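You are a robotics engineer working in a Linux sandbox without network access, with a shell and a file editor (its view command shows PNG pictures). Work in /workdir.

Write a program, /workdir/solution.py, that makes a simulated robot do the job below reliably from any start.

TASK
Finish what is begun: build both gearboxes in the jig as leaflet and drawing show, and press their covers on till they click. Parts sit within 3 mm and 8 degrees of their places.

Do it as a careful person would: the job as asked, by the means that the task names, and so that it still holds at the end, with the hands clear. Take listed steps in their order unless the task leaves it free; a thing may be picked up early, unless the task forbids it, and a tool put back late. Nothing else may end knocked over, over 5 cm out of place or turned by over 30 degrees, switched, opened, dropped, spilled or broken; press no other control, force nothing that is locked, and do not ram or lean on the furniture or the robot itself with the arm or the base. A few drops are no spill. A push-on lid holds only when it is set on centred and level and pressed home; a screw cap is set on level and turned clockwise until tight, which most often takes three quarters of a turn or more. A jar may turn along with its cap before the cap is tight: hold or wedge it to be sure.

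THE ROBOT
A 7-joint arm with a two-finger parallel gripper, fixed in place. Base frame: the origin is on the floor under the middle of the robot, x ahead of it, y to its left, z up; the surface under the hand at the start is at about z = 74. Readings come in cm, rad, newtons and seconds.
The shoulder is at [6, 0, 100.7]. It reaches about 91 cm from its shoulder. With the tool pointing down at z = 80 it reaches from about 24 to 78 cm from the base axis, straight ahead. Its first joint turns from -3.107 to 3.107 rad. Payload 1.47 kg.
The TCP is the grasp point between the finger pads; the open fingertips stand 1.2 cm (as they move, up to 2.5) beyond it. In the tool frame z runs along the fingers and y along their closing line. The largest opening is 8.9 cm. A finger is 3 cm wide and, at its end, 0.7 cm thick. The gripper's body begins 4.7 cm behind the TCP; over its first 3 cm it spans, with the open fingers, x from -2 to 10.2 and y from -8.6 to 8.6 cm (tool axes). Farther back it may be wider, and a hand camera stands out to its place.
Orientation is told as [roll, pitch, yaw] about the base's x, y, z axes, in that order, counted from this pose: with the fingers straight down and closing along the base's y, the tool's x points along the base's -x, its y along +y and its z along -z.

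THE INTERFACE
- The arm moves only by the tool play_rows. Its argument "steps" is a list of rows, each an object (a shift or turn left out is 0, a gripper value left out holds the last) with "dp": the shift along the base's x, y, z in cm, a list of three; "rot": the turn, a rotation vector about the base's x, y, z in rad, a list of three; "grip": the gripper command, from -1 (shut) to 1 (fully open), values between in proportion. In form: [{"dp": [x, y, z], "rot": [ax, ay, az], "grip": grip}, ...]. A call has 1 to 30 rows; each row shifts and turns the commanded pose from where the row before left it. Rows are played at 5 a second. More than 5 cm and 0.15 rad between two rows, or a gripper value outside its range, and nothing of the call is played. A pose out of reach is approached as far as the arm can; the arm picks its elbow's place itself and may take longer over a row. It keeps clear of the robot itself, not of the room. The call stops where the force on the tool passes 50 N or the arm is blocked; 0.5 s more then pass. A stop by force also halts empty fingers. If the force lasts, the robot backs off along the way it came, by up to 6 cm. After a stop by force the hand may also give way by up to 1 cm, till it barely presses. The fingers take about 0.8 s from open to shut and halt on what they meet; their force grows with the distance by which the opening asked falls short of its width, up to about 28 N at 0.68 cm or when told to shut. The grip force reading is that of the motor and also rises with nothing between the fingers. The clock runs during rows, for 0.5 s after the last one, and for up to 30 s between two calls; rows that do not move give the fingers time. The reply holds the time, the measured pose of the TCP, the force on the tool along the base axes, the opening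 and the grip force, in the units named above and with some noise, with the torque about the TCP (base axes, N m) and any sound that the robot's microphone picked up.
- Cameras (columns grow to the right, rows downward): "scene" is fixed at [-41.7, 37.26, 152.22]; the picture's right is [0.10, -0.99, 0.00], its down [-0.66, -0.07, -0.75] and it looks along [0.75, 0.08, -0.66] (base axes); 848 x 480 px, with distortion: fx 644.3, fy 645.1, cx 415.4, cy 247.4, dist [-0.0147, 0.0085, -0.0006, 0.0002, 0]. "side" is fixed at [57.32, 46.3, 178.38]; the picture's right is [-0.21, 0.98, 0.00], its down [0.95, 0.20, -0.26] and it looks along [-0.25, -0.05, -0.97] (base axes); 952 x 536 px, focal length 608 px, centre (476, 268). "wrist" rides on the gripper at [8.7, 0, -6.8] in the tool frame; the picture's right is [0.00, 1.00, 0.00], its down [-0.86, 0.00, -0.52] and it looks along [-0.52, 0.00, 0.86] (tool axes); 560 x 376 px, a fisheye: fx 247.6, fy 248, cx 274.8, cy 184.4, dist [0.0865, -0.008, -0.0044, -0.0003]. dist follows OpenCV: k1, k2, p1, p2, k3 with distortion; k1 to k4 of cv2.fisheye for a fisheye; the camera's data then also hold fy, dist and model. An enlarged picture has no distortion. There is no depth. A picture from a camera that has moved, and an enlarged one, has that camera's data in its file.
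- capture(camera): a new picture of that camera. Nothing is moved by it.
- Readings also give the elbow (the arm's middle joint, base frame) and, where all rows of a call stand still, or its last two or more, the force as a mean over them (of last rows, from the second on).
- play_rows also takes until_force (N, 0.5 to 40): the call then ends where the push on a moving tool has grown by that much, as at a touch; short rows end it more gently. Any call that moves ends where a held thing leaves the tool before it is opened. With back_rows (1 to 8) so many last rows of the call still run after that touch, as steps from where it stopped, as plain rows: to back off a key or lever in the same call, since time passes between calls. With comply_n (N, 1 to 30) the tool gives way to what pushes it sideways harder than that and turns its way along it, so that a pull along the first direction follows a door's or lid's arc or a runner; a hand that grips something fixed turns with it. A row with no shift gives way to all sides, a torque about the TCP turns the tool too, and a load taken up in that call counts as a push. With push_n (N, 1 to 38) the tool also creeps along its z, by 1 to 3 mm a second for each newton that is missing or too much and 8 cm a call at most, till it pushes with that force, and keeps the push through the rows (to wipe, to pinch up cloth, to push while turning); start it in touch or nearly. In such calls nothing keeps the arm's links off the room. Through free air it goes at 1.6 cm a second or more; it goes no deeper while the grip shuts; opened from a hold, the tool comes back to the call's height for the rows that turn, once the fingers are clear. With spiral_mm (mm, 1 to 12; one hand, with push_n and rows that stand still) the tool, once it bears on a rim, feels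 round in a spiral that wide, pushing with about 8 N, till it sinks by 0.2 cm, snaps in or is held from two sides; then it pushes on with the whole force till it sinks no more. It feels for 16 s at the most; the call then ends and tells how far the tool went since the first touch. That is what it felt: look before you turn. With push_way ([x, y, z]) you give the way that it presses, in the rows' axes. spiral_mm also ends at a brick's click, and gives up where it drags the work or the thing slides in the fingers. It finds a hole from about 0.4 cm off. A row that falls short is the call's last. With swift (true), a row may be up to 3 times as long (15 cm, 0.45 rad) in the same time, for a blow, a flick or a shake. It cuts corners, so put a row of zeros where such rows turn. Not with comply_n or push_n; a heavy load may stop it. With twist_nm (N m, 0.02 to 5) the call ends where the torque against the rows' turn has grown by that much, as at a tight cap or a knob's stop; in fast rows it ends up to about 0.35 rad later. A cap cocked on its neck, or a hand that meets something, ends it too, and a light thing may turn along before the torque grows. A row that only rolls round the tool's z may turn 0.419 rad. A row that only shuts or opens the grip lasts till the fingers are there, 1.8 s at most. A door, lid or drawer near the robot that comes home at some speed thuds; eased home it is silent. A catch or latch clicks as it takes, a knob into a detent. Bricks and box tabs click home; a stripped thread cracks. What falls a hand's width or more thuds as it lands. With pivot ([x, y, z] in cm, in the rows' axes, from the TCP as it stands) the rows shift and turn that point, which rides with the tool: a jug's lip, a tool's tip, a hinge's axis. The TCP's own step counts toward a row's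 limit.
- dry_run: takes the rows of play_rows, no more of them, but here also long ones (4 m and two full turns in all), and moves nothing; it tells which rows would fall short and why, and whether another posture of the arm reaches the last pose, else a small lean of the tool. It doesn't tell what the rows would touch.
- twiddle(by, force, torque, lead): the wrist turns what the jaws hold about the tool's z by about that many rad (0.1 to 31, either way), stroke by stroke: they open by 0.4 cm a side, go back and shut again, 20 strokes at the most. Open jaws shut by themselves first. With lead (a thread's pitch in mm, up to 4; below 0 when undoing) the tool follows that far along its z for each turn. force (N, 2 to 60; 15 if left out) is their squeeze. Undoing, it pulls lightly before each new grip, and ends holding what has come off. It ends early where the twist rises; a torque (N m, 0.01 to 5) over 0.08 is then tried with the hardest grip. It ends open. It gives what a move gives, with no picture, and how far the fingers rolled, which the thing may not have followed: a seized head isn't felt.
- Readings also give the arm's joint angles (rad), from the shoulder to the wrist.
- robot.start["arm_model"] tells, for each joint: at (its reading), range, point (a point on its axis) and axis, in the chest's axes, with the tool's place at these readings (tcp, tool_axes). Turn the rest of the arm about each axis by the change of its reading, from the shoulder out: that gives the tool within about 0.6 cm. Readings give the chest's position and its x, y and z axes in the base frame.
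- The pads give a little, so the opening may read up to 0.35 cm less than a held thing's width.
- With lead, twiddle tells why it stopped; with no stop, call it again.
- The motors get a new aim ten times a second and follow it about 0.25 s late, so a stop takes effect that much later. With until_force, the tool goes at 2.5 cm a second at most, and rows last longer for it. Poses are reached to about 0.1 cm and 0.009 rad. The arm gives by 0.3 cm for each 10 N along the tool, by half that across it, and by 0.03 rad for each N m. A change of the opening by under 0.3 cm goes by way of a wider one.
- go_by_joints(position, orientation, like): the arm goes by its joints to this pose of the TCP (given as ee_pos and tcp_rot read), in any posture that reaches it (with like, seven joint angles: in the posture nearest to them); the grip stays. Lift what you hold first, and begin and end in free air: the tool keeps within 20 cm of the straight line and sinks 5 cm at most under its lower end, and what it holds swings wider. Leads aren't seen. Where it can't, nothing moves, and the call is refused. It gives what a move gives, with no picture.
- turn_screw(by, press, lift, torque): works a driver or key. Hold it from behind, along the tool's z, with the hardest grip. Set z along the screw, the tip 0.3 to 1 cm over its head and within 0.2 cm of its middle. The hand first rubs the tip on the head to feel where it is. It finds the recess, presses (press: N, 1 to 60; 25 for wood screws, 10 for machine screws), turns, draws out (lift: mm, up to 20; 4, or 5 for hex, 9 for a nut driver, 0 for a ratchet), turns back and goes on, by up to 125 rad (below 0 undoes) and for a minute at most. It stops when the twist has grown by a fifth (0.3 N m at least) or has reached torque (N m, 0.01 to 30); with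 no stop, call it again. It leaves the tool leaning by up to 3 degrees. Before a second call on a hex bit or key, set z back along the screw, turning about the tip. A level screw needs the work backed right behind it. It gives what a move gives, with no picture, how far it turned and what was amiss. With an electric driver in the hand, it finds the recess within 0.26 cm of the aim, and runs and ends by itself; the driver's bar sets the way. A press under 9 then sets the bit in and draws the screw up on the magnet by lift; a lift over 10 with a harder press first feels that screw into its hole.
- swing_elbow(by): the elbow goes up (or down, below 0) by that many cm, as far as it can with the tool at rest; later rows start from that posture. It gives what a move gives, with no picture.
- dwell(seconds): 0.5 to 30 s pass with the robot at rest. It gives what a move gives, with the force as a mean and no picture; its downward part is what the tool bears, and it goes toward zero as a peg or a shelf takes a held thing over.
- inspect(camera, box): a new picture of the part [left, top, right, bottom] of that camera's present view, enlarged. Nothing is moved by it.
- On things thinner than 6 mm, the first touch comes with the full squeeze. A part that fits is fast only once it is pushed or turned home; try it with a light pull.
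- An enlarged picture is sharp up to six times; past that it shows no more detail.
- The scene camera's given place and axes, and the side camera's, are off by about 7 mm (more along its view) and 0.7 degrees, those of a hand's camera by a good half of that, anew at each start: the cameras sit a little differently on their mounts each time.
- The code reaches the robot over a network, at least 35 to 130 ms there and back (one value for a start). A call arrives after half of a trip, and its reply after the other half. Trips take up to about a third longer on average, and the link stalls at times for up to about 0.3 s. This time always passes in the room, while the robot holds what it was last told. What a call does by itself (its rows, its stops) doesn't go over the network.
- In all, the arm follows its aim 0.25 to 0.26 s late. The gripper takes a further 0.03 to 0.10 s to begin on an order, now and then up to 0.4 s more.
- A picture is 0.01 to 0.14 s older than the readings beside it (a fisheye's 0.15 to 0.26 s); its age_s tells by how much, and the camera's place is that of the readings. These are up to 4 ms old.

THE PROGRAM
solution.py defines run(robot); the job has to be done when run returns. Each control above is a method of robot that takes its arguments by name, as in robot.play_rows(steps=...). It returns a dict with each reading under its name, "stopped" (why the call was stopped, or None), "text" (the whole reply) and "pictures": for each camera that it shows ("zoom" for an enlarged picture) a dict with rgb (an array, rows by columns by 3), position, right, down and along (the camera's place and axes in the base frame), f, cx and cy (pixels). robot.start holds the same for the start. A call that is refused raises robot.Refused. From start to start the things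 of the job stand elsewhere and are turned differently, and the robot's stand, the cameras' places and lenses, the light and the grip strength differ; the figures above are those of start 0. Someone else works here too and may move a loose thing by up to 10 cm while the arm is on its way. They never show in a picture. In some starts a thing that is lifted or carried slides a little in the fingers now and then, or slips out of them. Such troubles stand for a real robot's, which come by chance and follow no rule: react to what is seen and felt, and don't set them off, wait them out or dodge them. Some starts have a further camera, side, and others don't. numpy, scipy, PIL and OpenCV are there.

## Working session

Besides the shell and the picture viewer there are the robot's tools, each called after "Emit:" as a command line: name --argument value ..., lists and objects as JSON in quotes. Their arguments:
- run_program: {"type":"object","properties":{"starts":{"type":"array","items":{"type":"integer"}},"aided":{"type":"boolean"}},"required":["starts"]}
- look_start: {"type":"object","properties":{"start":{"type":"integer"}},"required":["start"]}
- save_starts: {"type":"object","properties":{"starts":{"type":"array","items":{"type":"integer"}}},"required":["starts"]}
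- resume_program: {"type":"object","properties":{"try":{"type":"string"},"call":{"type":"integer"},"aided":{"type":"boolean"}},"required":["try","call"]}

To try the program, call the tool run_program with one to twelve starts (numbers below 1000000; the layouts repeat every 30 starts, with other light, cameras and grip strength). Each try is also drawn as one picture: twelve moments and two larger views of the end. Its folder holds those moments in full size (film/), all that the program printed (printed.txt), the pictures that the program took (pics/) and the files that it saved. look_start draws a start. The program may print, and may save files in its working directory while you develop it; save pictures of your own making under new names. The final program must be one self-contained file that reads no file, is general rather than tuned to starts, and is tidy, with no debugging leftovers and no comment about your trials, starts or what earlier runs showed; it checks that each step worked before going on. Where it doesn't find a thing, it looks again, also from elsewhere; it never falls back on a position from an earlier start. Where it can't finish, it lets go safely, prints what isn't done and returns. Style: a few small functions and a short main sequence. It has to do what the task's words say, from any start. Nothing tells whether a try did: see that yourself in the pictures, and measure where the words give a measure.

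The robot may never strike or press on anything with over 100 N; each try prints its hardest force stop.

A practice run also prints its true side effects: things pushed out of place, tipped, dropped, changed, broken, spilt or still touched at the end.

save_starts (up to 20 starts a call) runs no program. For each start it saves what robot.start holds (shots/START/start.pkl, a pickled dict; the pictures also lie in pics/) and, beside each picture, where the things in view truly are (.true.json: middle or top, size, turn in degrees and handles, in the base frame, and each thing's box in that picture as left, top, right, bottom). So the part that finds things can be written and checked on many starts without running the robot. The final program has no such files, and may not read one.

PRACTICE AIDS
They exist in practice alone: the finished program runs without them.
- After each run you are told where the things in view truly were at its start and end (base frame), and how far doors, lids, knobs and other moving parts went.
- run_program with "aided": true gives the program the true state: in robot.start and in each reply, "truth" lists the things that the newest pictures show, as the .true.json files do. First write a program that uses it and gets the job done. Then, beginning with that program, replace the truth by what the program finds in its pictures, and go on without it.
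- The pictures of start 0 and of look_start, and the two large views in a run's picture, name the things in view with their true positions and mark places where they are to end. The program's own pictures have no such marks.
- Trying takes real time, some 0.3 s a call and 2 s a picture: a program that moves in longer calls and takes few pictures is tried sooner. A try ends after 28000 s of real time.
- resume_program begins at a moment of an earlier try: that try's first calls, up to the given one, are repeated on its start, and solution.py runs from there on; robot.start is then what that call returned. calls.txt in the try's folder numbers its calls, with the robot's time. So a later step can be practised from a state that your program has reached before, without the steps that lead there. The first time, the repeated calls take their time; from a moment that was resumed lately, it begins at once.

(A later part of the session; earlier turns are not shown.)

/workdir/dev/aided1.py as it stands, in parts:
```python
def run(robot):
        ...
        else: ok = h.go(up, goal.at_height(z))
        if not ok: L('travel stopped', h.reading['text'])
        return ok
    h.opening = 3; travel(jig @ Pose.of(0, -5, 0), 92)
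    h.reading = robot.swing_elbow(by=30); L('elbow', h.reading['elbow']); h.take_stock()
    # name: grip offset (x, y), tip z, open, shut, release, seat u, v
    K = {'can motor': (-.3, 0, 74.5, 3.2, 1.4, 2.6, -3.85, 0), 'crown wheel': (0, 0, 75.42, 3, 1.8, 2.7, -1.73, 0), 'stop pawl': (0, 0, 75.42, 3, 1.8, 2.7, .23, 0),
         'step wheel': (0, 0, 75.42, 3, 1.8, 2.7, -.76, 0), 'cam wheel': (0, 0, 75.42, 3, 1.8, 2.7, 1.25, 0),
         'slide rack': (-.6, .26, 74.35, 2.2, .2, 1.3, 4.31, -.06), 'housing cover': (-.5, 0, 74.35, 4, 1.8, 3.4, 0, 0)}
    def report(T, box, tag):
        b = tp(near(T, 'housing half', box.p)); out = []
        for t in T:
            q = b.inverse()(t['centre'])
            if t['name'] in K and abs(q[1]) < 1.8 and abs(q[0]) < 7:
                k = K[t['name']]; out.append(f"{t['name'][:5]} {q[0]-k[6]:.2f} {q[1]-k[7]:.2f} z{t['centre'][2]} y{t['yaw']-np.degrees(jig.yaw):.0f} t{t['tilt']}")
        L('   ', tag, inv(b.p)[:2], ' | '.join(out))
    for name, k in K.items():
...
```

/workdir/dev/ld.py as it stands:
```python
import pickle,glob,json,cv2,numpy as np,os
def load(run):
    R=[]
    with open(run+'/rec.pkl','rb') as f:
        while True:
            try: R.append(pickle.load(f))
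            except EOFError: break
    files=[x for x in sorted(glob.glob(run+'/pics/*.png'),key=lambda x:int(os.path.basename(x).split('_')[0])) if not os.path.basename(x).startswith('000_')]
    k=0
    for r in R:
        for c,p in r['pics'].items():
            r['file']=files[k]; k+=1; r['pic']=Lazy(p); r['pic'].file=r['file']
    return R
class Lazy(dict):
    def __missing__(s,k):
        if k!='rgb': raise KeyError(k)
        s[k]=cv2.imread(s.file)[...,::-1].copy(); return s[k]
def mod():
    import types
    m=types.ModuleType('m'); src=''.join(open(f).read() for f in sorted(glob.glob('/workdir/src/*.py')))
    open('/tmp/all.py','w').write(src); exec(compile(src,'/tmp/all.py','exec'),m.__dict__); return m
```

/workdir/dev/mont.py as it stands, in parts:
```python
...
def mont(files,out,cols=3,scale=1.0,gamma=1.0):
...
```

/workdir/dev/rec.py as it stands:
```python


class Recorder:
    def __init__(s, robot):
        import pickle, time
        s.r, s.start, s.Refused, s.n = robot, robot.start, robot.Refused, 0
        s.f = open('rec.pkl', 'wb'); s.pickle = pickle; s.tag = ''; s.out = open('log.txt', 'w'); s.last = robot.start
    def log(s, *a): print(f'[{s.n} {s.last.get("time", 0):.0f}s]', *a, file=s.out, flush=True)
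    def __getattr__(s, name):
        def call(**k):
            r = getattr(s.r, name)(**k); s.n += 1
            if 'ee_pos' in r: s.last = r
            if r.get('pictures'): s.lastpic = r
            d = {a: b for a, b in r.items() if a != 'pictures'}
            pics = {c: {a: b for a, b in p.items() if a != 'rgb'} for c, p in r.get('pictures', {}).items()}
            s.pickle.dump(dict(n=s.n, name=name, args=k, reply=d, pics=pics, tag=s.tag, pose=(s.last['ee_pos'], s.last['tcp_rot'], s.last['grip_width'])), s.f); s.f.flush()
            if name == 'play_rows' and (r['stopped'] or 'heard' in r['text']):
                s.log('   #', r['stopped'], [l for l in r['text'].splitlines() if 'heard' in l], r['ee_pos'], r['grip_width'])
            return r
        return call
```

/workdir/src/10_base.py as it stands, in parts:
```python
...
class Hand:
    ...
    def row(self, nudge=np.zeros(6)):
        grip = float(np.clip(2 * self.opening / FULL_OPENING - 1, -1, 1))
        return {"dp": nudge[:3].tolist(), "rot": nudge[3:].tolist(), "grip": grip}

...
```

```bash
cd /workdir && for s in 1 2; do echo == $s; grep -v ' after ' runs/010_start$s/log.txt | cut -c1-230 | grep -v 'grip 2\.[12]'; done; grep ' after ' runs/010_start4/log.txt | cut -c1-300 | tail -6;  grep -v ' after ' runs/010_start4/log.txt | grep -v ' grip ' | cut -c1-200; grep -v ' after ' runs/010_start20/log.txt | grep -v ' grip '| cut -c1-200
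```

```text
== 1
[2 4s] elbow [9.5, -0.45, 130.23]
[12 23s] can motor grip 1.94 [ 0.   -0.02 -0.02]
[29 47s]   SLID at seat [ 0.05 -0.04 -0.18] 0 1 1.94
[36 54s]    # stopped in row 4: the force on the tool changed by as much as was asked; the commanded pose now lies on the row's line, as far along as the tool got [] [58.5, 21.18, 78.41] 3.15
[36 54s] blocked can motor
[253 303s] slide rack grip 0.0 [0.04 0.1  0.06]
[254 304s]    # stopped in row 3: the held thing left the tool; the commanded pose is now the measured one [] [30.38, 27.59, 77.45] 0.2
[256 305s]   SLID lifted [-0.14  0.32 -6.1 ] -1 0 0.2
[267 318s]   SLID at seat [-6.43 10.58 -1.55] -149 0 0.2
[280 339s] slide rack grip 0.69 [-0.02 -0.03 -0.02]
[311 381s] housing cover grip 2.59 [ 0.03  0.02 -0.01]
[321 394s]    # stopped in row 8: the force on the tool changed by as much as was asked; the commanded pose now lies on the row's line, as far along as the tool got [] [49.73, 23.48, 78.96] 2.59
[321 394s]   press 78.96 []
[322 396s]    # stopped in row 8: the force on the tool changed by as much as was asked; the commanded pose now lies on the row's line, as far along as the tool got ['heard: snap'] [49.82, 23.43, 78.84] 2.59
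[322 396s]   press 78.84 ['heard: snap']
[339 422s] housing cover grip 2.62 [-0.04 -0.05  0.06]
[354 443s]    # stopped in row 8: the force on the tool changed by as much as was asked; the commanded pose now lies on the row's line, as far along as the tool got ['heard: snap'] [46.73, 20.34, 78.89] 2.62
[354 443s]   press 78.89 ['heard: snap', 'heard: snap']
[355 446s]    # stopped in row 9: the force on the tool changed by as much as was asked; the commanded pose now lies on the row's line, as far along as the tool got [] [46.69, 20.26, 78.81] 2.62
[355 446s]   press 78.81 ['heard: snap', 'heard: snap']
== 2
[2 4s] elbow [9.48, 3.65, 129.83]
[15 21s] can motor grip 1.92 [ 0.03 -0.03  0.02]
[47 58s] can motor grip 1.92 [ 0.01 -0.14 -0.03]
[121 141s]   SLID lifted [-0.09 -0.07 -0.01] 0 91 2.2
[134 156s]   SLID at seat [-0.04 -0.01  0.  ] 0 91 2.2
[274 317s] slide rack grip 0.68 [ 0.02 -0.02  0.02]
[302 356s] slide rack grip 0.0 [-0.08  0.03  0.06]
[303 357s]    # stopped in row 3: the held thing left the tool; the commanded pose is now the measured one [] [30.51, 34.09, 77.42] 0.18
[305 358s]   SLID lifted [-0.33  0.23 -5.64] 0 0 0.18
[319 379s]   SLID at seat [ 0.04 -4.33 -0.42] 0 0 0.19
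[335 400s] housing cover grip 2.59 [-0.04  0.01  0.05]
[345 413s]    # stopped in row 7: the force on the tool changed by as much as was asked; the commanded pose now lies on the row's line, as far along as the tool got ['heard: snap'] [42.6, 37.59, 78.92] 2.59
[345 413s]   press 78.92 ['heard: snap']
[346 415s]    # stopped in row 10: the force on the tool changed by as much as was asked; the commanded pose now lies on the row's line, as far along as the tool got [] [42.7, 37.63, 78.91] 2.59
[346 415s]   press 78.91 ['heard: snap']
[359 436s] housing cover grip 2.6 [ 0.02 -0.01  0.01]
[374 455s]    # stopped in row 8: the force on the tool changed by as much as was asked; the commanded pose now lies on the row's line, as far along as the tool got ['heard: snap'] [39.7, 34.37, 78.88] 2.6
[374 455s]   press 78.88 ['heard: snap', 'heard: snap']
[375 457s]    # stopped in row 7: the force on the tool changed by as much as was asked; the commanded pose now lies on the row's line, as far along as the tool got [] [39.73, 34.41, 78.87] 2.6
[375 457s]   press 78.87 ['heard: snap', 'heard: snap']
[213 250s]     after [0.  2.2] can m 0.05 0.00 z75.9 y-0 t0 | crown -0.07 0.00 z75.8 y-0 t90 | stop  0.07 0.00 z75.7 y-1 t90 | step  0.06 0.00 z75.8 y-0 t90 | cam w -0.05 0.10 z76.0 y-0 t83
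[242 282s]     after [-0.  -2.3] can m -0.05 0.00 z75.9 y-1 t0 | crown 0.03 0.00 z75.8 y-0 t90 | stop  -0.03 0.00 z75.7 y-0 t90 | step  -0.04 0.00 z75.8 y-0 t90 | cam w -0.05 0.00 z75.8 y-0 t90
[269 318s]     after [0.  2.2] can m 0.05 0.00 z75.9 y-0 t0 | crown -0.07 0.00 z75.8 y-0 t90 | stop  -0.03 0.00 z75.7 y-0 t90 | step  0.06 0.00 z75.8 y-0 t90 | cam w -0.05 0.00 z75.8 y-0 t90 | slide -0.01 -0.04 z75.4 y-0 t0
[288 346s]     after [-0.  -2.3] can m -0.05 0.00 z75.9 y-1 t0 | crown 0.03 0.00 z75.8 y1 t90 | stop  -0.03 0.00 z75.7 y-0 t90 | step  -0.04 0.00 z75.8 y-0 t90 | cam w -0.05 0.00 z75.8 y-0 t90 | slide 0.09 0.36 z75.7 y-0 t90
[315 388s]     after [0.  2.3] can m 0.05 0.00 z75.9 y-0 t0 | crown 0.03 0.00 z75.8 y-0 t90 | stop  -0.03 0.00 z75.7 y-0 t90 | step  0.06 0.00 z75.8 y-0 t90 | cam w -0.05 0.00 z75.8 y-0 t90 | slide -0.01 0.06 z75.4 y-0 t0 | housi 0.00 0.00 z76.5 y-0 t0
[340 423s]     after [ 0.1 -2.2] can m -0.05 0.00 z75.9 y-0 t0 | crown 0.03 0.00 z75.8 y1 t90 | stop  -0.03 -0.10 z75.7 y-0 t90 | step  -0.04 -0.10 z75.8 y-0 t90 | cam w -0.05 -0.10 z75.8 y-0 t90 | slide 0.09 0.36 z75.7 y-0 t90 | housi 0.00 0.00 z76.5 y-0 t0
[2 6s] elbow [0.29, -0.31, 129.94]
[158 193s]    # stopped in row 4: the force on the tool changed by as much as was asked; the commanded pose now lies on the row's line, as far along as the tool got [] [46.78, -8.31, 78.55] 2.19
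[284 344s]    # stopped in row 3: the held thing left the tool; the commanded pose is now the measured one [] [42.43, -12.76, 78.39] 0.16
[285 344s]   SLID at seat [ 0.14  0.53 -0.14] 0 90 0.16
[311 383s]    # stopped in row 8: the force on the tool changed by as much as was asked; the commanded pose now lies on the row's line, as far along as the tool got ['heard: snap'] [46.81, -8.61, 78.8
[311 383s]   press 78.85 ['heard: snap']
[312 385s]    # stopped in row 8: the force on the tool changed by as much as was asked; the commanded pose now lies on the row's line, as far along as the tool got [] [46.86, -8.62, 78.82] 2.59
[312 385s]   press 78.82 ['heard: snap']
[336 419s]    # stopped in row 7: the force on the tool changed by as much as was asked; the commanded pose now lies on the row's line, as far along as the tool got ['heard: snap'] [42.35, -8.58, 78.8
[336 419s]   press 78.85 ['heard: snap', 'heard: snap']
[337 421s]    # stopped in row 8: the force on the tool changed by as much as was asked; the commanded pose now lies on the row's line, as far along as the tool got [] [42.41, -8.65, 78.81] 2.58
[337 421s]   press 78.81 ['heard: snap', 'heard: snap']
[3 10s] elbow [3.79, -1.08, 130.62]
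[207 258s]   SLID at seat [0.03 0.12 0.02] 0 90 2.21
[313 392s]   SLID at seat [-0.08  0.03  0.02] 0 1 0.66
[342 433s]    # stopped in row 8: the force on the tool changed by as much as was asked; the commanded pose now lies on the row's line, as far along as the tool got ['heard: snap'] [46.8, -18.67, 78.9
[342 433s]   press 78.94 ['heard: snap']
[343 435s]    # stopped in row 7: the force on the tool changed by as much as was asked; the commanded pose now lies on the row's line, as far along as the tool got [] [46.84, -18.71, 78.91] 2.62
[343 435s]   press 78.91 ['heard: snap']
[365 465s]    # stopped in row 8: the force on the tool changed by as much as was asked; the commanded pose now lies on the row's line, as far along as the tool got ['heard: snap'] [42.38, -18.61, 78.
[365 465s]   press 78.86 ['heard: snap', 'heard: snap']
[366 467s]    # stopped in row 9: the force on the tool changed by as much as was asked; the commanded pose now lies on the row's line, as far along as the tool got [] [42.3, -18.67, 78.84] 2.59
[366 467s]   press 78.84 ['heard: snap', 'heard: snap']
```

```bash
cd /workdir && sed -i "s/'slide rack': (-.6, .26, 74.35/'slide rack': (-.6, .26, 74.15/" dev/aided1.py && cat src/10_base.py dev/rec.py dev/aided1.py > solution.py && python3 - <<'E'
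import sys; sys.path.insert(0,'dev')
from ld import *; from mont import mont
R=load('runs/010_start1')
P=[r for r in R if 'file' in r]
for r in R[248:256]: print(r['n'],r['name'],r['reply'].get('ee_pos'),r['reply'].get('grip_width'),r['reply'].get('grip_force'),r['reply'].get('ft_force'))
print([(r['n'],r['tag']) for r in P[:12]])
sel=[r['file'] for r in P if r['n'] in (15,29)]+[r['file'] for r in P if 278<r['n']<300]
R=load('runs/010_start4')
sel+=[r['file'] for r in R if 'file' in r and 272<r['n']<290]
mont(sel[:10],'v/a.jpg',5,0.6,0.8)
E
```

```text
249 play_rows [30.43, 27.57, 76.77] 2.25 0.0 [0.3, -0.2, -0.1]
250 play_rows [30.42, 27.48, 76.81] 2.25 0.1 [-0.3, -0.1, -0.3]
251 play_rows [30.44, 27.62, 76.85] 2.25 0.1 [-0.3, 0.1, -0.2]
252 play_rows [30.34, 27.62, 76.9] 2.25 0.1 [0.0, -0.2, -1.2]
253 play_rows [30.38, 27.68, 77.0] 0.0 17.9 [-0.5, 0.3, 2.4]
254 play_rows [30.38, 27.59, 77.45] 0.2 0.1 [-0.2, 0.6, -0.5]
255 play_rows [30.59, 27.82, 83.1] 0.2 0.1 [-1.2, -0.9, 0.3]
256 inspect None None None None
[(5, ''), (15, ''), (18, 'housing'), (29, ''), (32, 'after'), (34, ''), (38, ''), (46, ''), (48, 'housing'), (59, ''), (62, 'after'), (64, '')]
```

View /workdir/v/a.jpg

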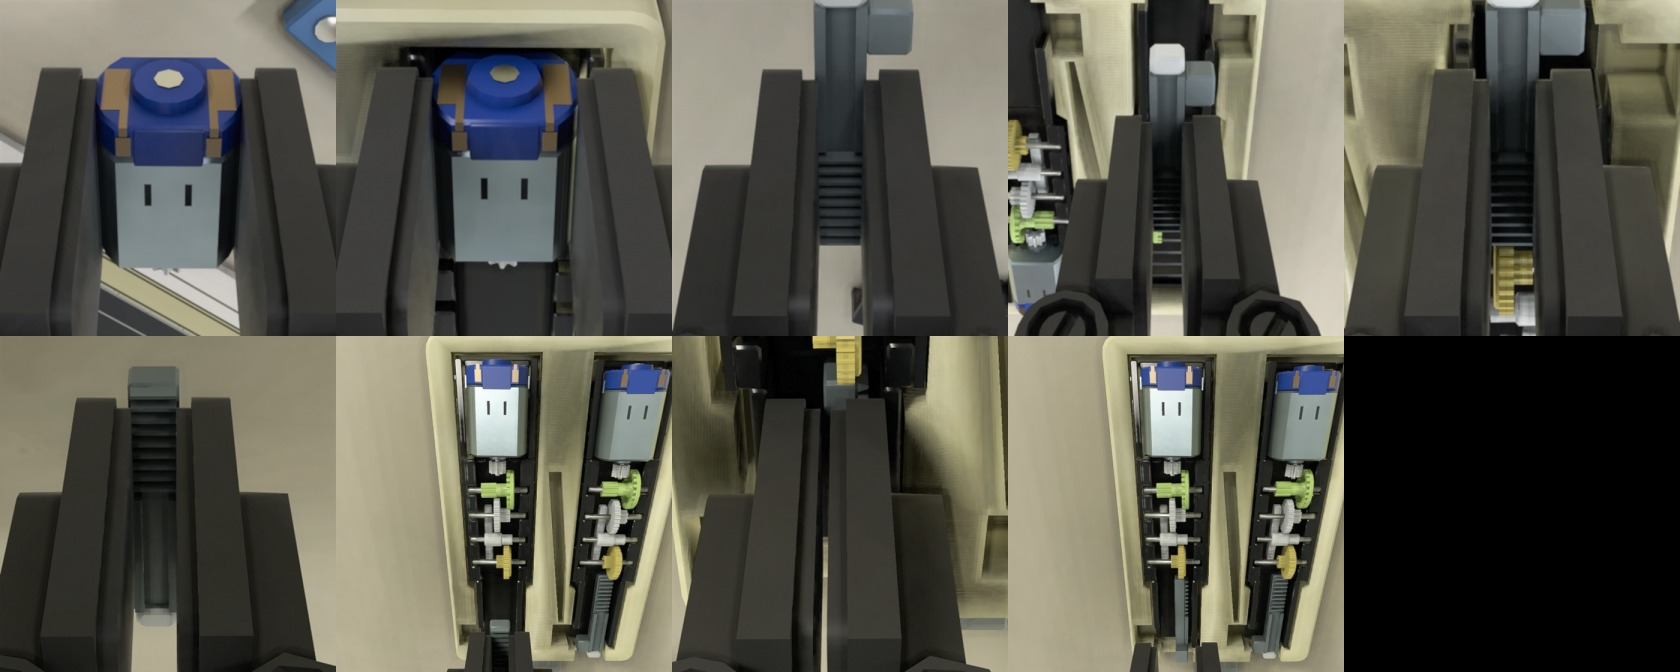

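Emit:
run_program --starts '[5,7,8,9,10,11,13,14,15,16]' --aided true

```text
start 5: the program ran to its end; ended at 320 s after 260 calls; force stops 0; side effects: none; picture: runs/011_start5/film.png
truly, at the start (base frame, cm): housing half middle [46.6, 26.6, 75.4], turned -45.0 degrees; can motor middle [18.8, 50.4, 74.8], turned -120.0 degrees; crown wheel middle [29.5, 49.1, 75.6], turned -45.0 degrees; stop pawl middle [32.6, 46.0, 75.5], turned -45.0 degrees; step wheel middle [35.7, 42.9, 75.6], turned -45.0 degrees; cam wheel middle [38.8, 39.8, 75.6], turned -45.0 degrees; slide rack middle [55.9, 15.4, 74.3], turned -173.0 degrees; housing half middle [43.4, 23.5, 75.4], turned -45.0 degrees; can motor middle [29.4, 27.7, 74.8], turned 47.0 degrees; crown wheel middle [26.0, 45.6, 75.6], turned -45.0 degrees; stop pawl middle [29.1, 42.5, 75.5], turned -45.0 degrees; step wheel middle [32.2, 39.4, 75.6], turned -45.0 degrees; cam wheel middle [35.3, 36.3, 75.6], turned -45.0 degrees; slide rack middle [47.2, 6.4, 74.3], turned 31.0 degrees; housing cover middle [32.9, 21.3, 74.5], turned -145.0 degrees; housing cover middle [36.9, 10.7, 74.5], turned -65.0 degrees
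truly, at the end (base frame, cm): housing half middle [46.7, 26.7, 75.4], turned -45.0 degrees; can motor middle [44.0, 29.3, 75.9], turned -45.0 degrees; crown wheel middle [29.5, 49.1, 75.6], turned -45.0 degrees; stop pawl middle [32.6, 46.0, 75.5], turned -45.0 degrees; step wheel middle [46.2, 27.2, 75.8], turned -45.0 degrees; cam wheel middle [47.6, 25.8, 75.8], turned -45.0 degrees; slide rack middle [50.1, 23.2, 75.4], turned -48.0 degrees; housing half middle [43.6, 23.5, 75.4], turned -45.0 degrees; can motor middle [40.8, 26.2, 75.9], turned -45.0 degrees; crown wheel middle [26.0, 45.6, 75.6], turned -45.0 degrees; stop pawl middle [43.8, 23.3, 75.7], turned -45.0 degrees; step wheel middle [43.1, 24.0, 75.8], turned -45.0 degrees; cam wheel middle [44.5, 22.6, 75.8], turned -45.0 degrees; slide rack middle [46.6, 20.3, 75.4], turned -46.0 degrees; housing cover middle [46.7, 26.7, 76.5], turned -45.0 degrees; housing cover middle [43.6, 23.5, 76.5], turned -45.0 degrees

start 7: the program ran to its end; ended at 272 s after 226 calls; force stops 0; side effects: none; picture: runs/011_start7/film.png
truly, at the start (base frame, cm): housing half middle [57.2, 30.2, 75.4], turned -45.0 degrees; can motor middle [39.5, 24.6, 74.8], turned -45.0 degrees; crown wheel middle [40.1, 52.7, 75.6], turned -45.0 degrees; stop pawl middle [43.2, 49.6, 75.5], turned -45.0 degrees; step wheel middle [46.3, 46.5, 75.6], turned -45.0 degrees; cam wheel middle [49.4, 43.3, 75.6], turned -45.0 degrees; slide rack middle [53.0, 38.7, 74.3], turned -170.0 degrees; housing half middle [54.0, 27.1, 75.4], turned -45.0 degrees; can motor middle [46.5, 26.8, 74.8], turned -29.0 degrees; crown wheel middle [36.6, 49.1, 75.6], turned -45.0 degrees; stop pawl middle [39.7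, 46.0, 75.5], turned -45.0 degrees; step wheel middle [42.8, 42.9, 75.6], turned -45.0 degrees; cam wheel middle [45.9, 39.8, 75.6], turned -45.0 degrees; slide rack middle [50.7, 22.0, 74.3], turned 22.0 degrees; housing cover middle [72.1, 13.0, 74.5], turned -139.0 degrees; housing cover middle [52.0, 13.8, 74.5], turned -113.0 degrees
truly, at the end (base frame, cm): housing half middle [57.0, 30.3, 75.4], turned -45.0 degrees; can motor middle [54.3, 32.9, 75.9], turned -45.0 degrees; crown wheel middle [40.1, 52.7, 75.6], turned -45.0 degrees; stop pawl middle [43.2, 49.6, 75.5], turned -45.0 degrees; step wheel middle [46.3, 46.5, 75.6], turned -45.0 degrees; cam wheel middle [49.4, 43.3, 75.6], turned -45.0 degrees; slide rack middle [60.0, 27.0, 75.4], turned -39.0 degrees; housing half middle [54.0, 27.2, 75.4], turned -45.0 degrees; can motor middle [51.4, 29.9, 75.9], turned -45.0 degrees; crown wheel middle [36.6, 49.1, 75.6], turned -45.0 degrees; stop pawl middle [39.7, 46.0, 75.5], turned -45.0 degrees; step wheel middle [53.4, 27.7, 76.0], turned -46.0 degrees; cam wheel middle [55.0, 26.3, 75.8], turned -45.0 degrees; slide rack middle [57.0, 24.1, 75.4], turned -45.0 degrees; housing cover middle [57.0, 30.3, 76.5], turned -45.0 degrees; housing cover middle [54.0, 27.2, 76.7], turned -45.0 degrees

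start 8: the program ran to its end; ended at 484 s after 404 calls; force stops 0; side effects: none; picture: runs/011_start8/film.png
truly, at the start (base frame, cm): housing half middle [43.0, 30.2, 75.4], turned -45.0 degrees; can motor middle [35.9, 17.3, 74.8], turned 134.0 degrees; crown wheel middle [26.0, 52.7, 75.6], turned -45.0 degrees; stop pawl middle [29.1, 49.6, 75.5], turned -45.0 degrees; step wheel middle [32.2, 46.5, 75.6], turned -45.0 degrees; cam wheel middle [35.3, 43.3, 75.6], turned -45.0 degrees; slide rack middle [30.8, 32.1, 74.3], turned -84.0 degrees; housing half middle [39.9, 27.1, 75.4], turned -45.0 degrees; can motor middle [13.0, 55.3, 74.8], turned -4.0 degrees; crown wheel middle [22.4, 49.1, 75.6], turned -45.0 degrees; stop pawl middle [25.5, 46.0, 75.5], turned -45.0 degrees; step wheel middle [28.6, 42.9, 75.6], turned -45.0 degrees; cam wheel middle [31.8, 39.8, 75.6], turned -45.0 degrees; slide rack middle [52.4, 3.5, 74.3], turned -111.0 degrees; housing cover middle [54.4, 22.2, 74.5], turned 132.0 degrees; housing cover middle [43.4, 7.5, 74.5], turned 73.0 degrees
truly, at the end (base frame, cm): housing half middle [43.0, 30.3, 75.4], turned -44.0 degrees; can motor middle [40.2, 33.1, 75.9], turned -44.0 degrees; crown wheel middle [41.8, 31.6, 75.8], turned -45.0 degrees; stop pawl middle [43.2, 30.2, 75.7], turned -44.0 degrees; step wheel middle [42.4, 30.8, 75.8], turned -44.0 degrees; cam wheel middle [33.0, 45.4, 75.3], turned 7.0 degrees; slide rack middle [46.1, 27.2, 75.4], turned -45.0 degrees; housing half middle [39.9, 27.0, 75.4], turned -45.0 degrees; can motor middle [37.3, 29.7, 75.9], turned -45.0 degrees; crown wheel middle [38.8, 28.2, 75.8], turned 135.0 degrees; stop pawl middle [40.2, 26.8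, 75.7], turned -45.0 degrees; step wheel middle [39.4, 27.5, 75.8], turned -45.0 degrees; cam wheel middle [40.9, 26.1, 75.8], turned -45.0 degrees; slide rack middle [43.3, 23.5, 75.4], turned -47.0 degrees; housing cover middle [43.0, 30.3, 76.5], turned -45.0 degrees; housing cover middle [39.9, 27.0, 76.5], turned -45.0 degrees

start 9: the program ran to its end; ended at 482 s after 396 calls; force stops 0; side effects: none; picture: runs/011_start9/film.png
truly, at the start (base frame, cm): housing half middle [43.0, 44.3, 75.4], turned -45.0 degrees; can motor middle [34.9, 64.2, 74.8], turned -59.0 degrees; crown wheel middle [26.0, 66.8, 75.6], turned -45.0 degrees; stop pawl middle [29.1, 63.7, 75.5], turned -45.0 degrees; step wheel middle [32.2, 60.6, 75.6], turned -45.0 degrees; cam wheel middle [35.3, 57.5, 75.6], turned -45.0 degrees; slide rack middle [68.8, 22.0, 74.3], turned 158.0 degrees; housing half middle [39.9, 41.2, 75.4], turned -45.0 degrees; can motor middle [25.8, 42.7, 74.8], turned 114.0 degrees; crown wheel middle [22.4, 63.3, 75.6], turned -45.0 degrees; stop pawl middle [25.5, 60.2, 75.5], turned -45.0 degrees; step wheel middle [28.6, 57.1, 75.6], turned -45.0 degrees; cam wheel middle [31.8, 53.9, 75.6], turned -45.0 degrees; slide rack middle [60.2, 20.8, 74.3], turned 162.0 degrees; housing cover middle [33.4, 34.3, 74.5], turned 158.0 degrees; housing cover middle [49.8, 25.7, 74.5], turned -25.0 degrees
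truly, at the end (base frame, cm): housing half middle [43.0, 44.4, 75.4], turned -45.0 degrees; can motor middle [40.2, 47.2, 75.9], turned -46.0 degrees; crown wheel middle [41.7, 45.6, 75.8], turned -45.0 degrees; stop pawl middle [43.2, 44.2, 75.7], turned -44.0 degrees; step wheel middle [42.4, 44.9, 75.8], turned -45.0 degrees; cam wheel middle [43.8, 43.5, 75.8], turned -45.0 degrees; slide rack middle [46.0, 41.3, 75.4], turned -45.0 degrees; housing half middle [39.9, 41.3, 75.4], turned -45.0 degrees; can motor middle [37.1, 44.0, 75.9], turned -45.0 degrees; crown wheel middle [38.7, 42.5, 75.8], turned -45.0 degrees; stop pawl middle [40.1, 41.2, 75.7], turned -45.0 degrees; step wheel middle [39.5, 41.8, 75.8], turned -45.0 degrees; cam wheel middle [40.8, 40.4, 75.8], turned -46.0 degrees; slide rack middle [42.9, 38.2, 75.4], turned -45.0 degrees; housing cover middle [43.0, 44.4, 76.5], turned -45.0 degrees; housing cover middle [39.9, 41.3, 76.5], turned -45.0 degrees

start 10: the program ran to its end; ended at 415 s after 337 calls; force stops 0; side effects: none; picture: runs/011_start10/film.png
truly, at the start (base frame, cm): housing half middle [39.5, 33.7, 75.4], turned -45.0 degrees; can motor middle [38.5, 41.3, 74.8], turned 31.0 degrees; crown wheel middle [22.4, 56.2, 75.6], turned -45.0 degrees; stop pawl middle [25.5, 53.1, 75.5], turned -45.0 degrees; step wheel middle [28.6, 50.0, 75.6], turned -45.0 degrees; cam wheel middle [31.8, 46.9, 75.6], turned -45.0 degrees; slide rack middle [49.0, 34.1, 74.3], turned 108.0 degrees; housing half middle [36.4, 30.6, 75.4], turned -45.0 degrees; can motor middle [30.1, 28.4, 74.8], turned -101.0 degrees; crown wheel middle [18.9, 52.7, 75.6], turned -45.0 degrees; stop pawl middle [22.0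, 49.6, 75.5], turned -45.0 degrees; step wheel middle [25.1, 46.5, 75.6], turned -45.0 degrees; cam wheel middle [28.2, 43.3, 75.6], turned -45.0 degrees; slide rack middle [28.0, 21.6, 74.3], turned -99.0 degrees; housing cover middle [42.2, 14.7, 74.5], turned -142.0 degrees; housing cover middle [52.8, 21.9, 74.5], turned -28.0 degrees
truly, at the end (base frame, cm): housing half middle [39.5, 33.8, 75.4], turned -44.0 degrees; can motor middle [36.7, 36.5, 75.8], turned -44.0 degrees; crown wheel middle [38.2, 35.0, 75.8], turned -45.0 degrees; stop pawl middle [39.7, 33.7, 75.7], turned -44.0 degrees; step wheel middle [39.0, 34.3, 75.8], turned -44.0 degrees; cam wheel middle [40.4, 33.0, 75.8], turned -44.0 degrees; slide rack middle [42.6, 30.8, 75.4], turned -44.0 degrees; housing half middle [36.4, 30.6, 75.4], turned -45.0 degrees; can motor middle [33.8, 33.3, 75.9], turned -45.0 degrees; crown wheel middle [35.2, 31.8, 75.8], turned -46.0 degrees; stop pawl middle [36.6, 30.4, 75.7], turned -46.0 degrees; step wheel middle [35.9, 31.1, 75.8], turned -46.0 degrees; cam wheel middle [26.8, 44.6, 75.2], turned 38.0 degrees; slide rack middle [39.4, 27.6, 75.4], turned -45.0 degrees; housing cover middle [39.5, 33.8, 76.5], turned -45.0 degrees; housing cover middle [36.4, 30.6, 76.5], turned -45.0 degrees

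start 11: the program ran to its end; ended at 538 s after 409 calls; force stops 0; side effects: none; picture: runs/011_start11/film.png
truly, at the start (base frame, cm): housing half middle [43.0, 30.2, 75.4], turned -45.0 degrees; can motor middle [40.9, 39.5, 74.8], turned 97.0 degrees; crown wheel middle [26.0, 52.7, 75.6], turned -45.0 degrees; stop pawl middle [29.1, 49.6, 75.5], turned -45.0 degrees; step wheel middle [32.2, 46.5, 75.6], turned -45.0 degrees; cam wheel middle [35.3, 43.3, 75.6], turned -45.0 degrees; slide rack middle [38.7, 20.7, 74.3], turned -30.0 degrees; housing half middle [39.9, 27.1, 75.4], turned -45.0 degrees; can motor middle [29.5, 29.7, 74.8], turned 109.0 degrees; crown wheel middle [22.4, 49.1, 75.6], turned -45.0 degrees; stop pawl middle [25.5, 46.0, 75.5], turned -45.0 degrees; step wheel middle [28.6, 42.9, 75.6], turned -45.0 degrees; cam wheel middle [31.8, 39.8, 75.6], turned -45.0 degrees; slide rack middle [67.1, 7.0, 74.3], turned -178.0 degrees; housing cover middle [54.4, 28.3, 74.5], turned 160.0 degrees; housing cover middle [53.3, 5.2, 74.5], turned -100.0 degrees
truly, at the end (base frame, cm): housing half middle [42.9, 30.1, 75.4], turned -46.0 degrees; can motor middle [40.2, 32.9, 75.9], turned -44.0 degrees; crown wheel middle [41.7, 31.3, 75.8], turned -47.0 degrees; stop pawl middle [43.1, 30.0, 75.7], turned -46.0 degrees; step wheel middle [42.4, 30.6, 75.8], turned -46.0 degrees; cam wheel middle [43.8, 29.2, 75.8], turned -46.0 degrees; slide rack middle [45.9, 27.1, 75.4], turned -45.0 degrees; housing half middle [39.7, 27.1, 75.4], turned -45.0 degrees; can motor middle [37.0, 29.8, 75.9], turned -46.0 degrees; crown wheel middle [38.5, 28.3, 75.8], turned -44.0 degrees; stop pawl middle [39.9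, 26.9, 75.7], turned -46.0 degrees; step wheel middle [39.2, 27.6, 75.8], turned -45.0 degrees; cam wheel middle [40.6, 26.1, 75.8], turned -45.0 degrees; slide rack middle [42.8, 23.9, 75.4], turned -45.0 degrees; housing cover middle [42.9, 30.1, 76.5], turned -45.0 degrees; housing cover middle [39.7, 27.1, 76.5], turned -45.0 degrees

start 13: the program ran to its end; ended at 450 s after 347 calls; force stops 0; side effects: none; picture: runs/011_start13/film.png
truly, at the start (base frame, cm): housing half middle [46.5, 40.8, 75.4], turned -45.0 degrees; can motor middle [40.4, 48.7, 74.8], turned 31.0 degrees; crown wheel middle [29.5, 63.3, 75.6], turned -45.0 degrees; stop pawl middle [32.6, 60.2, 75.5], turned -45.0 degrees; step wheel middle [35.7, 57.1, 75.6], turned -45.0 degrees; cam wheel middle [38.8, 54.0, 75.6], turned -45.0 degrees; slide rack middle [64.2, 11.6, 74.3], turned 140.0 degrees; housing half middle [43.4, 37.7, 75.4], turned -45.0 degrees; can motor middle [34.8, 35.7, 74.8], turned 57.0 degrees; crown wheel middle [26.0, 59.8, 75.6], turned -45.0 degrees; stop pawl middle [29.1, 56.6, 75.5], turned -45.0 degrees; step wheel middle [32.2, 53.5, 75.6], turned -45.0 degrees; cam wheel middle [35.3, 50.4, 75.6], turned -45.0 degrees; slide rack middle [52.2, 18.8, 74.3], turned -63.0 degrees; housing cover middle [43.6, 25.9, 74.5], turned 176.0 degrees; housing cover middle [61.3, 30.6, 74.5], turned 88.0 degrees
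truly, at the end (base frame, cm): housing half middle [46.6, 40.8, 75.4], turned -45.0 degrees; can motor middle [43.8, 43.5, 75.9], turned -45.0 degrees; crown wheel middle [45.3, 42.0, 75.8], turned -45.0 degrees; stop pawl middle [46.8, 40.6, 75.7], turned -45.0 degrees; step wheel middle [46.1, 41.3, 75.8], turned -45.0 degrees; cam wheel middle [47.4, 39.9, 75.8], turned -45.0 degrees; slide rack middle [49.6, 37.7, 75.4], turned -45.0 degrees; housing half middle [43.5, 37.7, 75.4], turned -45.0 degrees; can motor middle [40.8, 40.5, 75.9], turned -45.0 degrees; crown wheel middle [42.4, 38.9, 75.8], turned -45.0 degrees; stop pawl middle [43.8, 37.6, 75.7], turned -44.0 degrees; step wheel middle [43.0, 38.2, 75.8], turned -46.0 degrees; cam wheel middle [44.5, 36.9, 75.8], turned -46.0 degrees; slide rack middle [46.6, 34.5, 75.4], turned -46.0 degrees; housing cover middle [46.6, 40.8, 76.5], turned -45.0 degrees; housing cover middle [43.5, 37.7, 76.5], turned -45.0 degrees

start 14: the program ran to its end; ended at 490 s after 409 calls; force stops 0; side effects: none; picture: runs/011_start14/film.png
truly, at the start (base frame, cm): housing half middle [46.8, -4.1, 75.4], turned -90.0 degrees; can motor middle [36.7, -1.2, 74.8], turned -21.0 degrees; crown wheel middle [50.6, 23.9, 75.6], turned -90.0 degrees; stop pawl middle [50.6, 19.5, 75.5], turned -90.0 degrees; step wheel middle [50.6, 15.1, 75.6], turned -90.0 degrees; cam wheel middle [50.6, 10.7, 75.6], turned -90.0 degrees; slide rack middle [36.0, -7.7, 74.3], turned 172.0 degrees; housing half middle [42.4, -4.1, 75.4], turned -90.0 degrees; can motor middle [37.7, 6.9, 74.8], turned -123.0 degrees; crown wheel middle [45.6, 23.9, 75.6], turned -90.0 degrees; stop pawl middle [45.6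, 19.5, 75.5], turned -90.0 degrees; step wheel middle [45.6, 15.1, 75.6], turned -90.0 degrees; cam wheel middle [45.6, 10.7, 75.6], turned -90.0 degrees; slide rack middle [55.1, -21.7, 74.3], turned -76.0 degrees; housing cover middle [40.8, -19.8, 74.5], turned -110.0 degrees; housing cover middle [33.5, -34.9, 74.5], turned 139.0 degrees
truly, at the end (base frame, cm): housing half middle [46.7, -4.1, 75.4], turned -90.0 degrees; can motor middle [30.1, 3.1, 74.8], turned -25.0 degrees; crown wheel middle [46.7, -2.3, 75.8], turned -90.0 degrees; stop pawl middle [46.7, -4.3, 75.7], turned -90.0 degrees; step wheel middle [46.7, -3.3, 75.8], turned -90.0 degrees; cam wheel middle [46.7, -5.3, 75.8], turned -90.0 degrees; slide rack middle [47.1, -8.4, 75.7], turned -90.0 degrees; housing half middle [42.4, -4.1, 75.4], turned -90.0 degrees; can motor middle [42.4, -0.2, 75.9], turned -93.0 degrees; crown wheel middle [42.4, -2.4, 75.8], turned -90.0 degrees; stop pawl middle [42.4, -4.3, 75.7], turned -91.0 degrees; step wheel middle [42.4, -3.4, 75.8], turned -92.0 degrees; cam wheel middle [42.4, -5.4, 75.8], turned -89.0 degrees; slide rack middle [42.4, -8.4, 75.4], turned -90.0 degrees; housing cover middle [46.7, -4.1, 76.5], turned -90.0 degrees; housing cover middle [42.4, -4.1, 76.6], turned -91.0 degrees

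start 15: the program ran to its end; ended at 419 s after 333 calls; force stops 0; side effects: none; picture: runs/011_start15/film.png
truly, at the start (base frame, cm): housing half middle [53.6, 33.7, 75.4], turned -45.0 degrees; can motor middle [49.2, 51.4, 74.8], turned -156.0 degrees; crown wheel middle [36.6, 56.2, 75.6], turned -45.0 degrees; stop pawl middle [39.7, 53.1, 75.5], turned -45.0 degrees; step wheel middle [42.8, 50.0, 75.6], turned -45.0 degrees; cam wheel middle [45.9, 46.9, 75.6], turned -45.0 degrees; slide rack middle [51.3, 10.4, 74.3], turned -142.0 degrees; housing half middle [50.5, 30.6, 75.4], turned -45.0 degrees; can motor middle [28.0, 34.6, 74.8], turned -40.0 degrees; crown wheel middle [33.0, 52.7, 75.6], turned -45.0 degrees; stop pawl middle [36.1, 49.6, 75.5], turned -45.0 degrees; step wheel middle [39.3, 46.4, 75.6], turned -45.0 degrees; cam wheel middle [42.4, 43.3, 75.6], turned -45.0 degrees; slide rack middle [51.0, 24.0, 74.3], turned -35.0 degrees; housing cover middle [62.5, 20.5, 74.5], turned -137.0 degrees; housing cover middle [69.6, 0.5, 74.5], turned -78.0 degrees
truly, at the end (base frame, cm): housing half middle [53.7, 33.8, 75.4], turned -45.0 degrees; can motor middle [51.0, 36.5, 75.9], turned -47.0 degrees; crown wheel middle [52.4, 35.0, 75.8], turned -45.0 degrees; stop pawl middle [53.9, 33.7, 75.7], turned -45.0 degrees; step wheel middle [53.2, 34.3, 75.8], turned -45.0 degrees; cam wheel middle [54.6, 32.9, 75.8], turned -45.0 degrees; slide rack middle [56.8, 30.7, 75.4], turned -45.0 degrees; housing half middle [50.3, 30.6, 75.4], turned -45.0 degrees; can motor middle [47.6, 33.3, 75.9], turned -47.0 degrees; crown wheel middle [49.1, 31.8, 75.8], turned -45.0 degrees; stop pawl middle [50.7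, 30.4, 76.0], turned -71.0 degrees; step wheel middle [49.6, 31.0, 76.1], turned -48.0 degrees; cam wheel middle [51.4, 29.5, 76.1], turned -47.0 degrees; slide rack middle [51.0, 24.0, 74.3], turned -35.0 degrees; housing cover middle [53.7, 33.8, 76.5], turned -45.0 degrees; housing cover middle [50.4, 30.6, 76.7], turned -45.0 degrees

start 16: the program ran to its end; ended at 404 s after 328 calls; force stops 0; side effects: none; picture: runs/011_start16/film.png
truly, at the start (base frame, cm): housing half middle [57.2, 30.2, 75.4], turned -45.0 degrees; can motor middle [49.1, 35.9, 74.8], turned 55.0 degrees; crown wheel middle [40.1, 52.7, 75.6], turned -45.0 degrees; stop pawl middle [43.2, 49.6, 75.5], turned -45.0 degrees; step wheel middle [46.3, 46.4, 75.6], turned -45.0 degrees; cam wheel middle [49.4, 43.3, 75.6], turned -45.0 degrees; slide rack middle [75.3, 1.0, 74.3], turned 174.0 degrees; housing half middle [54.0, 27.0, 75.4], turned -45.0 degrees; can motor middle [48.0, 19.9, 74.8], turned -166.0 degrees; crown wheel middle [36.6, 49.1, 75.6], turned -45.0 degrees; stop pawl middle [39.7, 46.0, 75.5], turned -45.0 degrees; step wheel middle [42.8, 42.9, 75.6], turned -45.0 degrees; cam wheel middle [45.9, 39.8, 75.6], turned -45.0 degrees; slide rack middle [71.4, 23.3, 74.3], turned -47.0 degrees; housing cover middle [60.1, 12.6, 74.5], turned -88.0 degrees; housing cover middle [74.6, 7.8, 74.5], turned -138.0 degrees
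truly, at the end (base frame, cm): housing half middle [57.2, 30.2, 75.4], turned -45.0 degrees; can motor middle [49.1, 35.9, 74.8], turned 55.0 degrees; crown wheel middle [55.9, 31.4, 75.8], turned -45.0 degrees; stop pawl middle [57.3, 30.0, 75.7], turned -45.0 degrees; step wheel middle [56.6, 30.7, 75.8], turned -45.0 degrees; cam wheel middle [58.0, 29.3, 75.8], turned -45.0 degrees; slide rack middle [60.3, 27.1, 75.4], turned -44.0 degrees; housing half middle [54.1, 27.1, 75.4], turned -44.0 degrees; can motor middle [51.4, 29.8, 75.9], turned -44.0 degrees; crown wheel middle [52.9, 28.3, 75.8], turned -44.0 degrees; stop pawl middle [54.2, 26.9, 75.7], turned -44.0 degrees; step wheel middle [53.6, 27.6, 75.8], turned -45.0 degrees; cam wheel middle [54.9, 26.2, 75.8], turned -44.0 degrees; slide rack middle [57.1, 24.0, 75.4], turned -44.0 degrees; housing cover middle [57.2, 30.2, 76.5], turned -45.0 degrees; housing cover middle [54.1, 27.2, 76.6], turned -45.0 degrees
```

```bash
cd /workdir; cat > dev/ev.sh <<'E'
for d in "$@"; do echo "== $d"; grep -v -e ' after ' -e 'press' -e 'elbow' -e 'heard: snap' $d/log.txt | sed 's/the force on the tool changed by as much as was asked; the commanded pose now lies on the row.s line, as far along as the tool got/TOUCH/; s/the held thing left the tool; the commanded pose is now the measured one/LEFT/' | awk '/ grip /{last=$0; next} {if(last!=""){print "   (" last ")"; last=""} print}' | grep -v -e 'TOUCH.*2\.[56][0-9]*$' | cut -c1-170; done
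E
bash dev/ev.sh runs/011_start{5,7,8,9,10,11,13,14,15,16} | grep -v 'housing cover grip' | head -120
```

```text
== runs/011_start5
   ([11 19s] can motor grip 1.91 [-0.02 -0.   -0.02])
[19 34s]    # stopped in row 4: TOUCH [] [43.82, 29.43, 78.72] 1.91
   ([34 58s] can motor grip 1.92 [0.02 0.01 0.01])
[48 74s] travel stopped time: 74.2
ee_pos: [31.52, 45.3, 83.01]
tcp_rot: [-0.007, 0.0, -0.78]
ft_force: [0.0, 0.8, 0.4]
moment: [0.01, 0.01, 0.03]
grip_width: 2.92
grip_force: 0.1
joint angles: [3.06, -1.267, -1.585, 1.909, -1.281, 1.461, -0.553]
out of reach, approached as far as the arm can: row 8 (row 8: joint 1 at its end (1 is at the shoulder); short by 4.2 cm and 0.0 rad)
joints allow a turn about the tool's z of: [3.491, -2.443]
chest position: [0.0, 0.01, 100.71]
chest axes: [[1.0, 0.0, 0.0], [0.0, 1.0, 0.0], [0.0, 0.0, 1.0]]
[50 75s] blocked crown wheel
[51 76s] travel stopped time: 76.2
ee_pos: [30.9, 45.36, 83.09]
tcp_rot: [-0.002, 0.005, -0.791]
ft_force: [0.2, 0.4, 0.0]
moment: [0.02, -0.02, 0.01]
grip_width: 2.92
grip_force: 0.1
joint angles: [3.06, -1.215, -1.613, 1.929, -1.243, 1.408, -0.539]
out of reach, approached as far as the arm can: row 3 (row 3: joint 1 at its end (1 is at the shoulder); short by 2.0 cm and 0.0 rad)
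joints allow a turn about the tool's z of: [3.491, -2.443]
chest position: [0.0, 0.01, 100.71]
chest axes: [[1.0, 0.0, 0.0], [0.0, 1.0, 0.0], [0.0, 0.0, 1.0]]
[53 77s] blocked crown wheel
[54 78s] travel stopped time: 78.2
ee_pos: [30.76, 45.37, 83.08]
tcp_rot: [-0.002, 0.005, -0.791]
ft_force: [-1.1, -0.1, 0.2]
moment: [0.0, 0.0, 0.0]
grip_width: 2.92
grip_force: 0.0
joint angles: [3.06, -1.227, -1.602, 1.93, -1.253, 1.421, -0.532]
out of reach, approached as far as the arm can: row 3 (row 3: joint 1 at its end (1 is at the shoulder); short by 2.1 cm and 0.017 rad)
joints allow a turn about the tool's z of: [3.491, -2.443]
chest position: [0.0, 0.01, 100.71]
chest axes: [[1.0, 0.0, 0.0], [0.0, 1.0, 0.0], [0.0, 0.0, 1.0]]
[56 79s] blocked stop pawl
   ([64 88s] stop pawl grip 2.2 [-0.01  0.01  0.  ])
[67 90s]   SLID lifted [-0.01  0.04 -0.06] 0 91 2.2
[72 95s]   SLID at seat [-0.04 -0.01 -0.04] 0 91 2.2
   ([127 154s] cam wheel grip 2.22 [-0.01 -0.01 -0.02])
[140 166s]   SLID at seat [-0.    0.01  0.02] 0 89 2.22
   ([150 178s] cam wheel grip 2.2 [0.01 0.01 0.01])
[153 180s]   SLID lifted [0.01 0.08 0.01] 0 91 2.2
[159 186s]   SLID at seat [ 0.02 -0.02  0.04] 0 91 2.2
   ([194 233s] slide rack grip 0.66 [0.   0.01 0.03])
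[206 251s]   SLID at seat [ 0.09 -0.05 -0.01] 0 1 0.66
== runs/011_start7
   ([36 42s] can motor grip 1.93 [-0.14  0.07 -0.08])
[52 58s] travel stopped time: 58.0
ee_pos: [43.93, 44.56, 82.91]
tcp_rot: [0.0, 0.007, -0.785]
ft_force: [-0.1, -0.4, -0.6]
moment: [0.03, 0.02, 0.03]
grip_width: 2.98
grip_force: 0.0
joint angles: [3.06, -1.386, -1.56, 1.621, -1.381, 1.567, -0.817]
out of reach, approached as far as the arm can: row 6 (row 6: joint 1 at its end (1 is at the shoulder); short by 0.9 cm and 0.0 rad)
joints allow a turn about the tool's z of: [3.84, -2.094]
chest position: [-0.01, -0.01, 100.68]
chest axes: [[1.0, -0.0001, 0.0], [0.0001, 1.0, 0.0], [0.0, 0.0, 1.0]]
[54 59s] blocked crown wheel
[55 60s] travel stopped time: 60.0
ee_pos: [43.93, 44.54, 82.97]
tcp_rot: [0.0, 0.002, -0.796]
ft_force: [0.4, -0.1, -0.5]
moment: [0.02, 0.03, -0.03]
grip_width: 2.98
grip_force: 0.0
joint angles: [3.061, -1.381, -1.564, 1.621, -1.381, 1.567, -0.805]
out of reach, approached as far as the arm can: row 3 (row 3: joint 1 at its end (1 is at the shoulder); short by 4.2 cm and 0.0 rad)
joints allow a turn about the tool's z of: [3.84, -2.269]
chest position: [-0.01, -0.01, 100.68]
chest axes: [[1.0, 0.0, 0.0], [0.0, 1.0, 0.0], [0.0, 0.0, 1.0]]
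[57 61s] blocked crown wheel
[58 62s] travel stopped time: 62.0
ee_pos: [43.83, 44.68, 82.97]
tcp_rot: [0.0, 0.011, -0.796]
ft_force: [-0.1, 0.1, 0.1]
moment: [0.01, 0.0, -0.01]
grip_width: 2.98
grip_force: 0.1
joint angles: [3.06, -1.384, -1.562, 1.621, -1.377, 1.562, -0.805]
out of reach, approached as far as the arm can: row 3 (row 3: joint 1 at its end (1 is at the shoulder); short by 2.5 cm and 0.0 rad)
joints allow a turn about the tool's z of: [3.84, -2.269]
chest position: [-0.01, -0.01, 100.68]
chest axes: [[1.0, 0.0, 0.0], [0.0, 1.0, 0.0], [0.0, 0.0, 1.0]]
[60 63s] blocked stop pawl
[61 64s] travel stopped time: 64.0
ee_pos: [44.1, 44.7, 83.07]
tcp_rot: [0.002, 0.011, -0.813]
ft_force: [0.7, -0.3, 0.0]
moment: [0.02, 0.0, 0.02]
grip_width: 2.98
grip_force: 0.1
joint angles: [3.063, -1.398, -1.55, 1.611, -1.391, 1.576, -0.792]
out of reach, approached as far as the arm can: row 3 (row 3: joint 1 at its end (1 is at the shoulder); short by 4.6 cm and 0.035 rad)
joints allow a turn about the tool's z of: [3.84, -2.269]
chest position: [-0.01, -0.01, 100.68]
chest axes: [[1.0, 0.0, 0.0], [0.0, 1.0, 0.0], [0.0, 0.0, 1.0]]
[63 65s] blocked stop pawl
[64 66s] travel stopped time: 66.0
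ee_pos: [43.74, 44.85, 82.83]
tcp_rot: [0.01, 0.011, -0.813]
ft_force: [-0.7, -0.6, 0.4]
moment: [0.02, 0.0, -0.02]
grip_width: 2.98
grip_force: 0.1
joint angles: [3.058, -1.398, -1.553, 1.63, -1.398, 1.562, -0.778]
out of reach, approached as far as the arm can: row 3 (row 3: joint 1 at its end (1 is at the shoulder); short by 3.1 cm and 0.035 rad)
joints allow a turn about the tool's z of: [3.84, -2.269]
chest position: [-0.01, -0.01, 100.68]
chest axes: [[1.0, 0.0, 0.0], [0.0, 1.0, 0.0], [0.0, 0.0, 1.0]]
[66 67s] blocked step wheel
```

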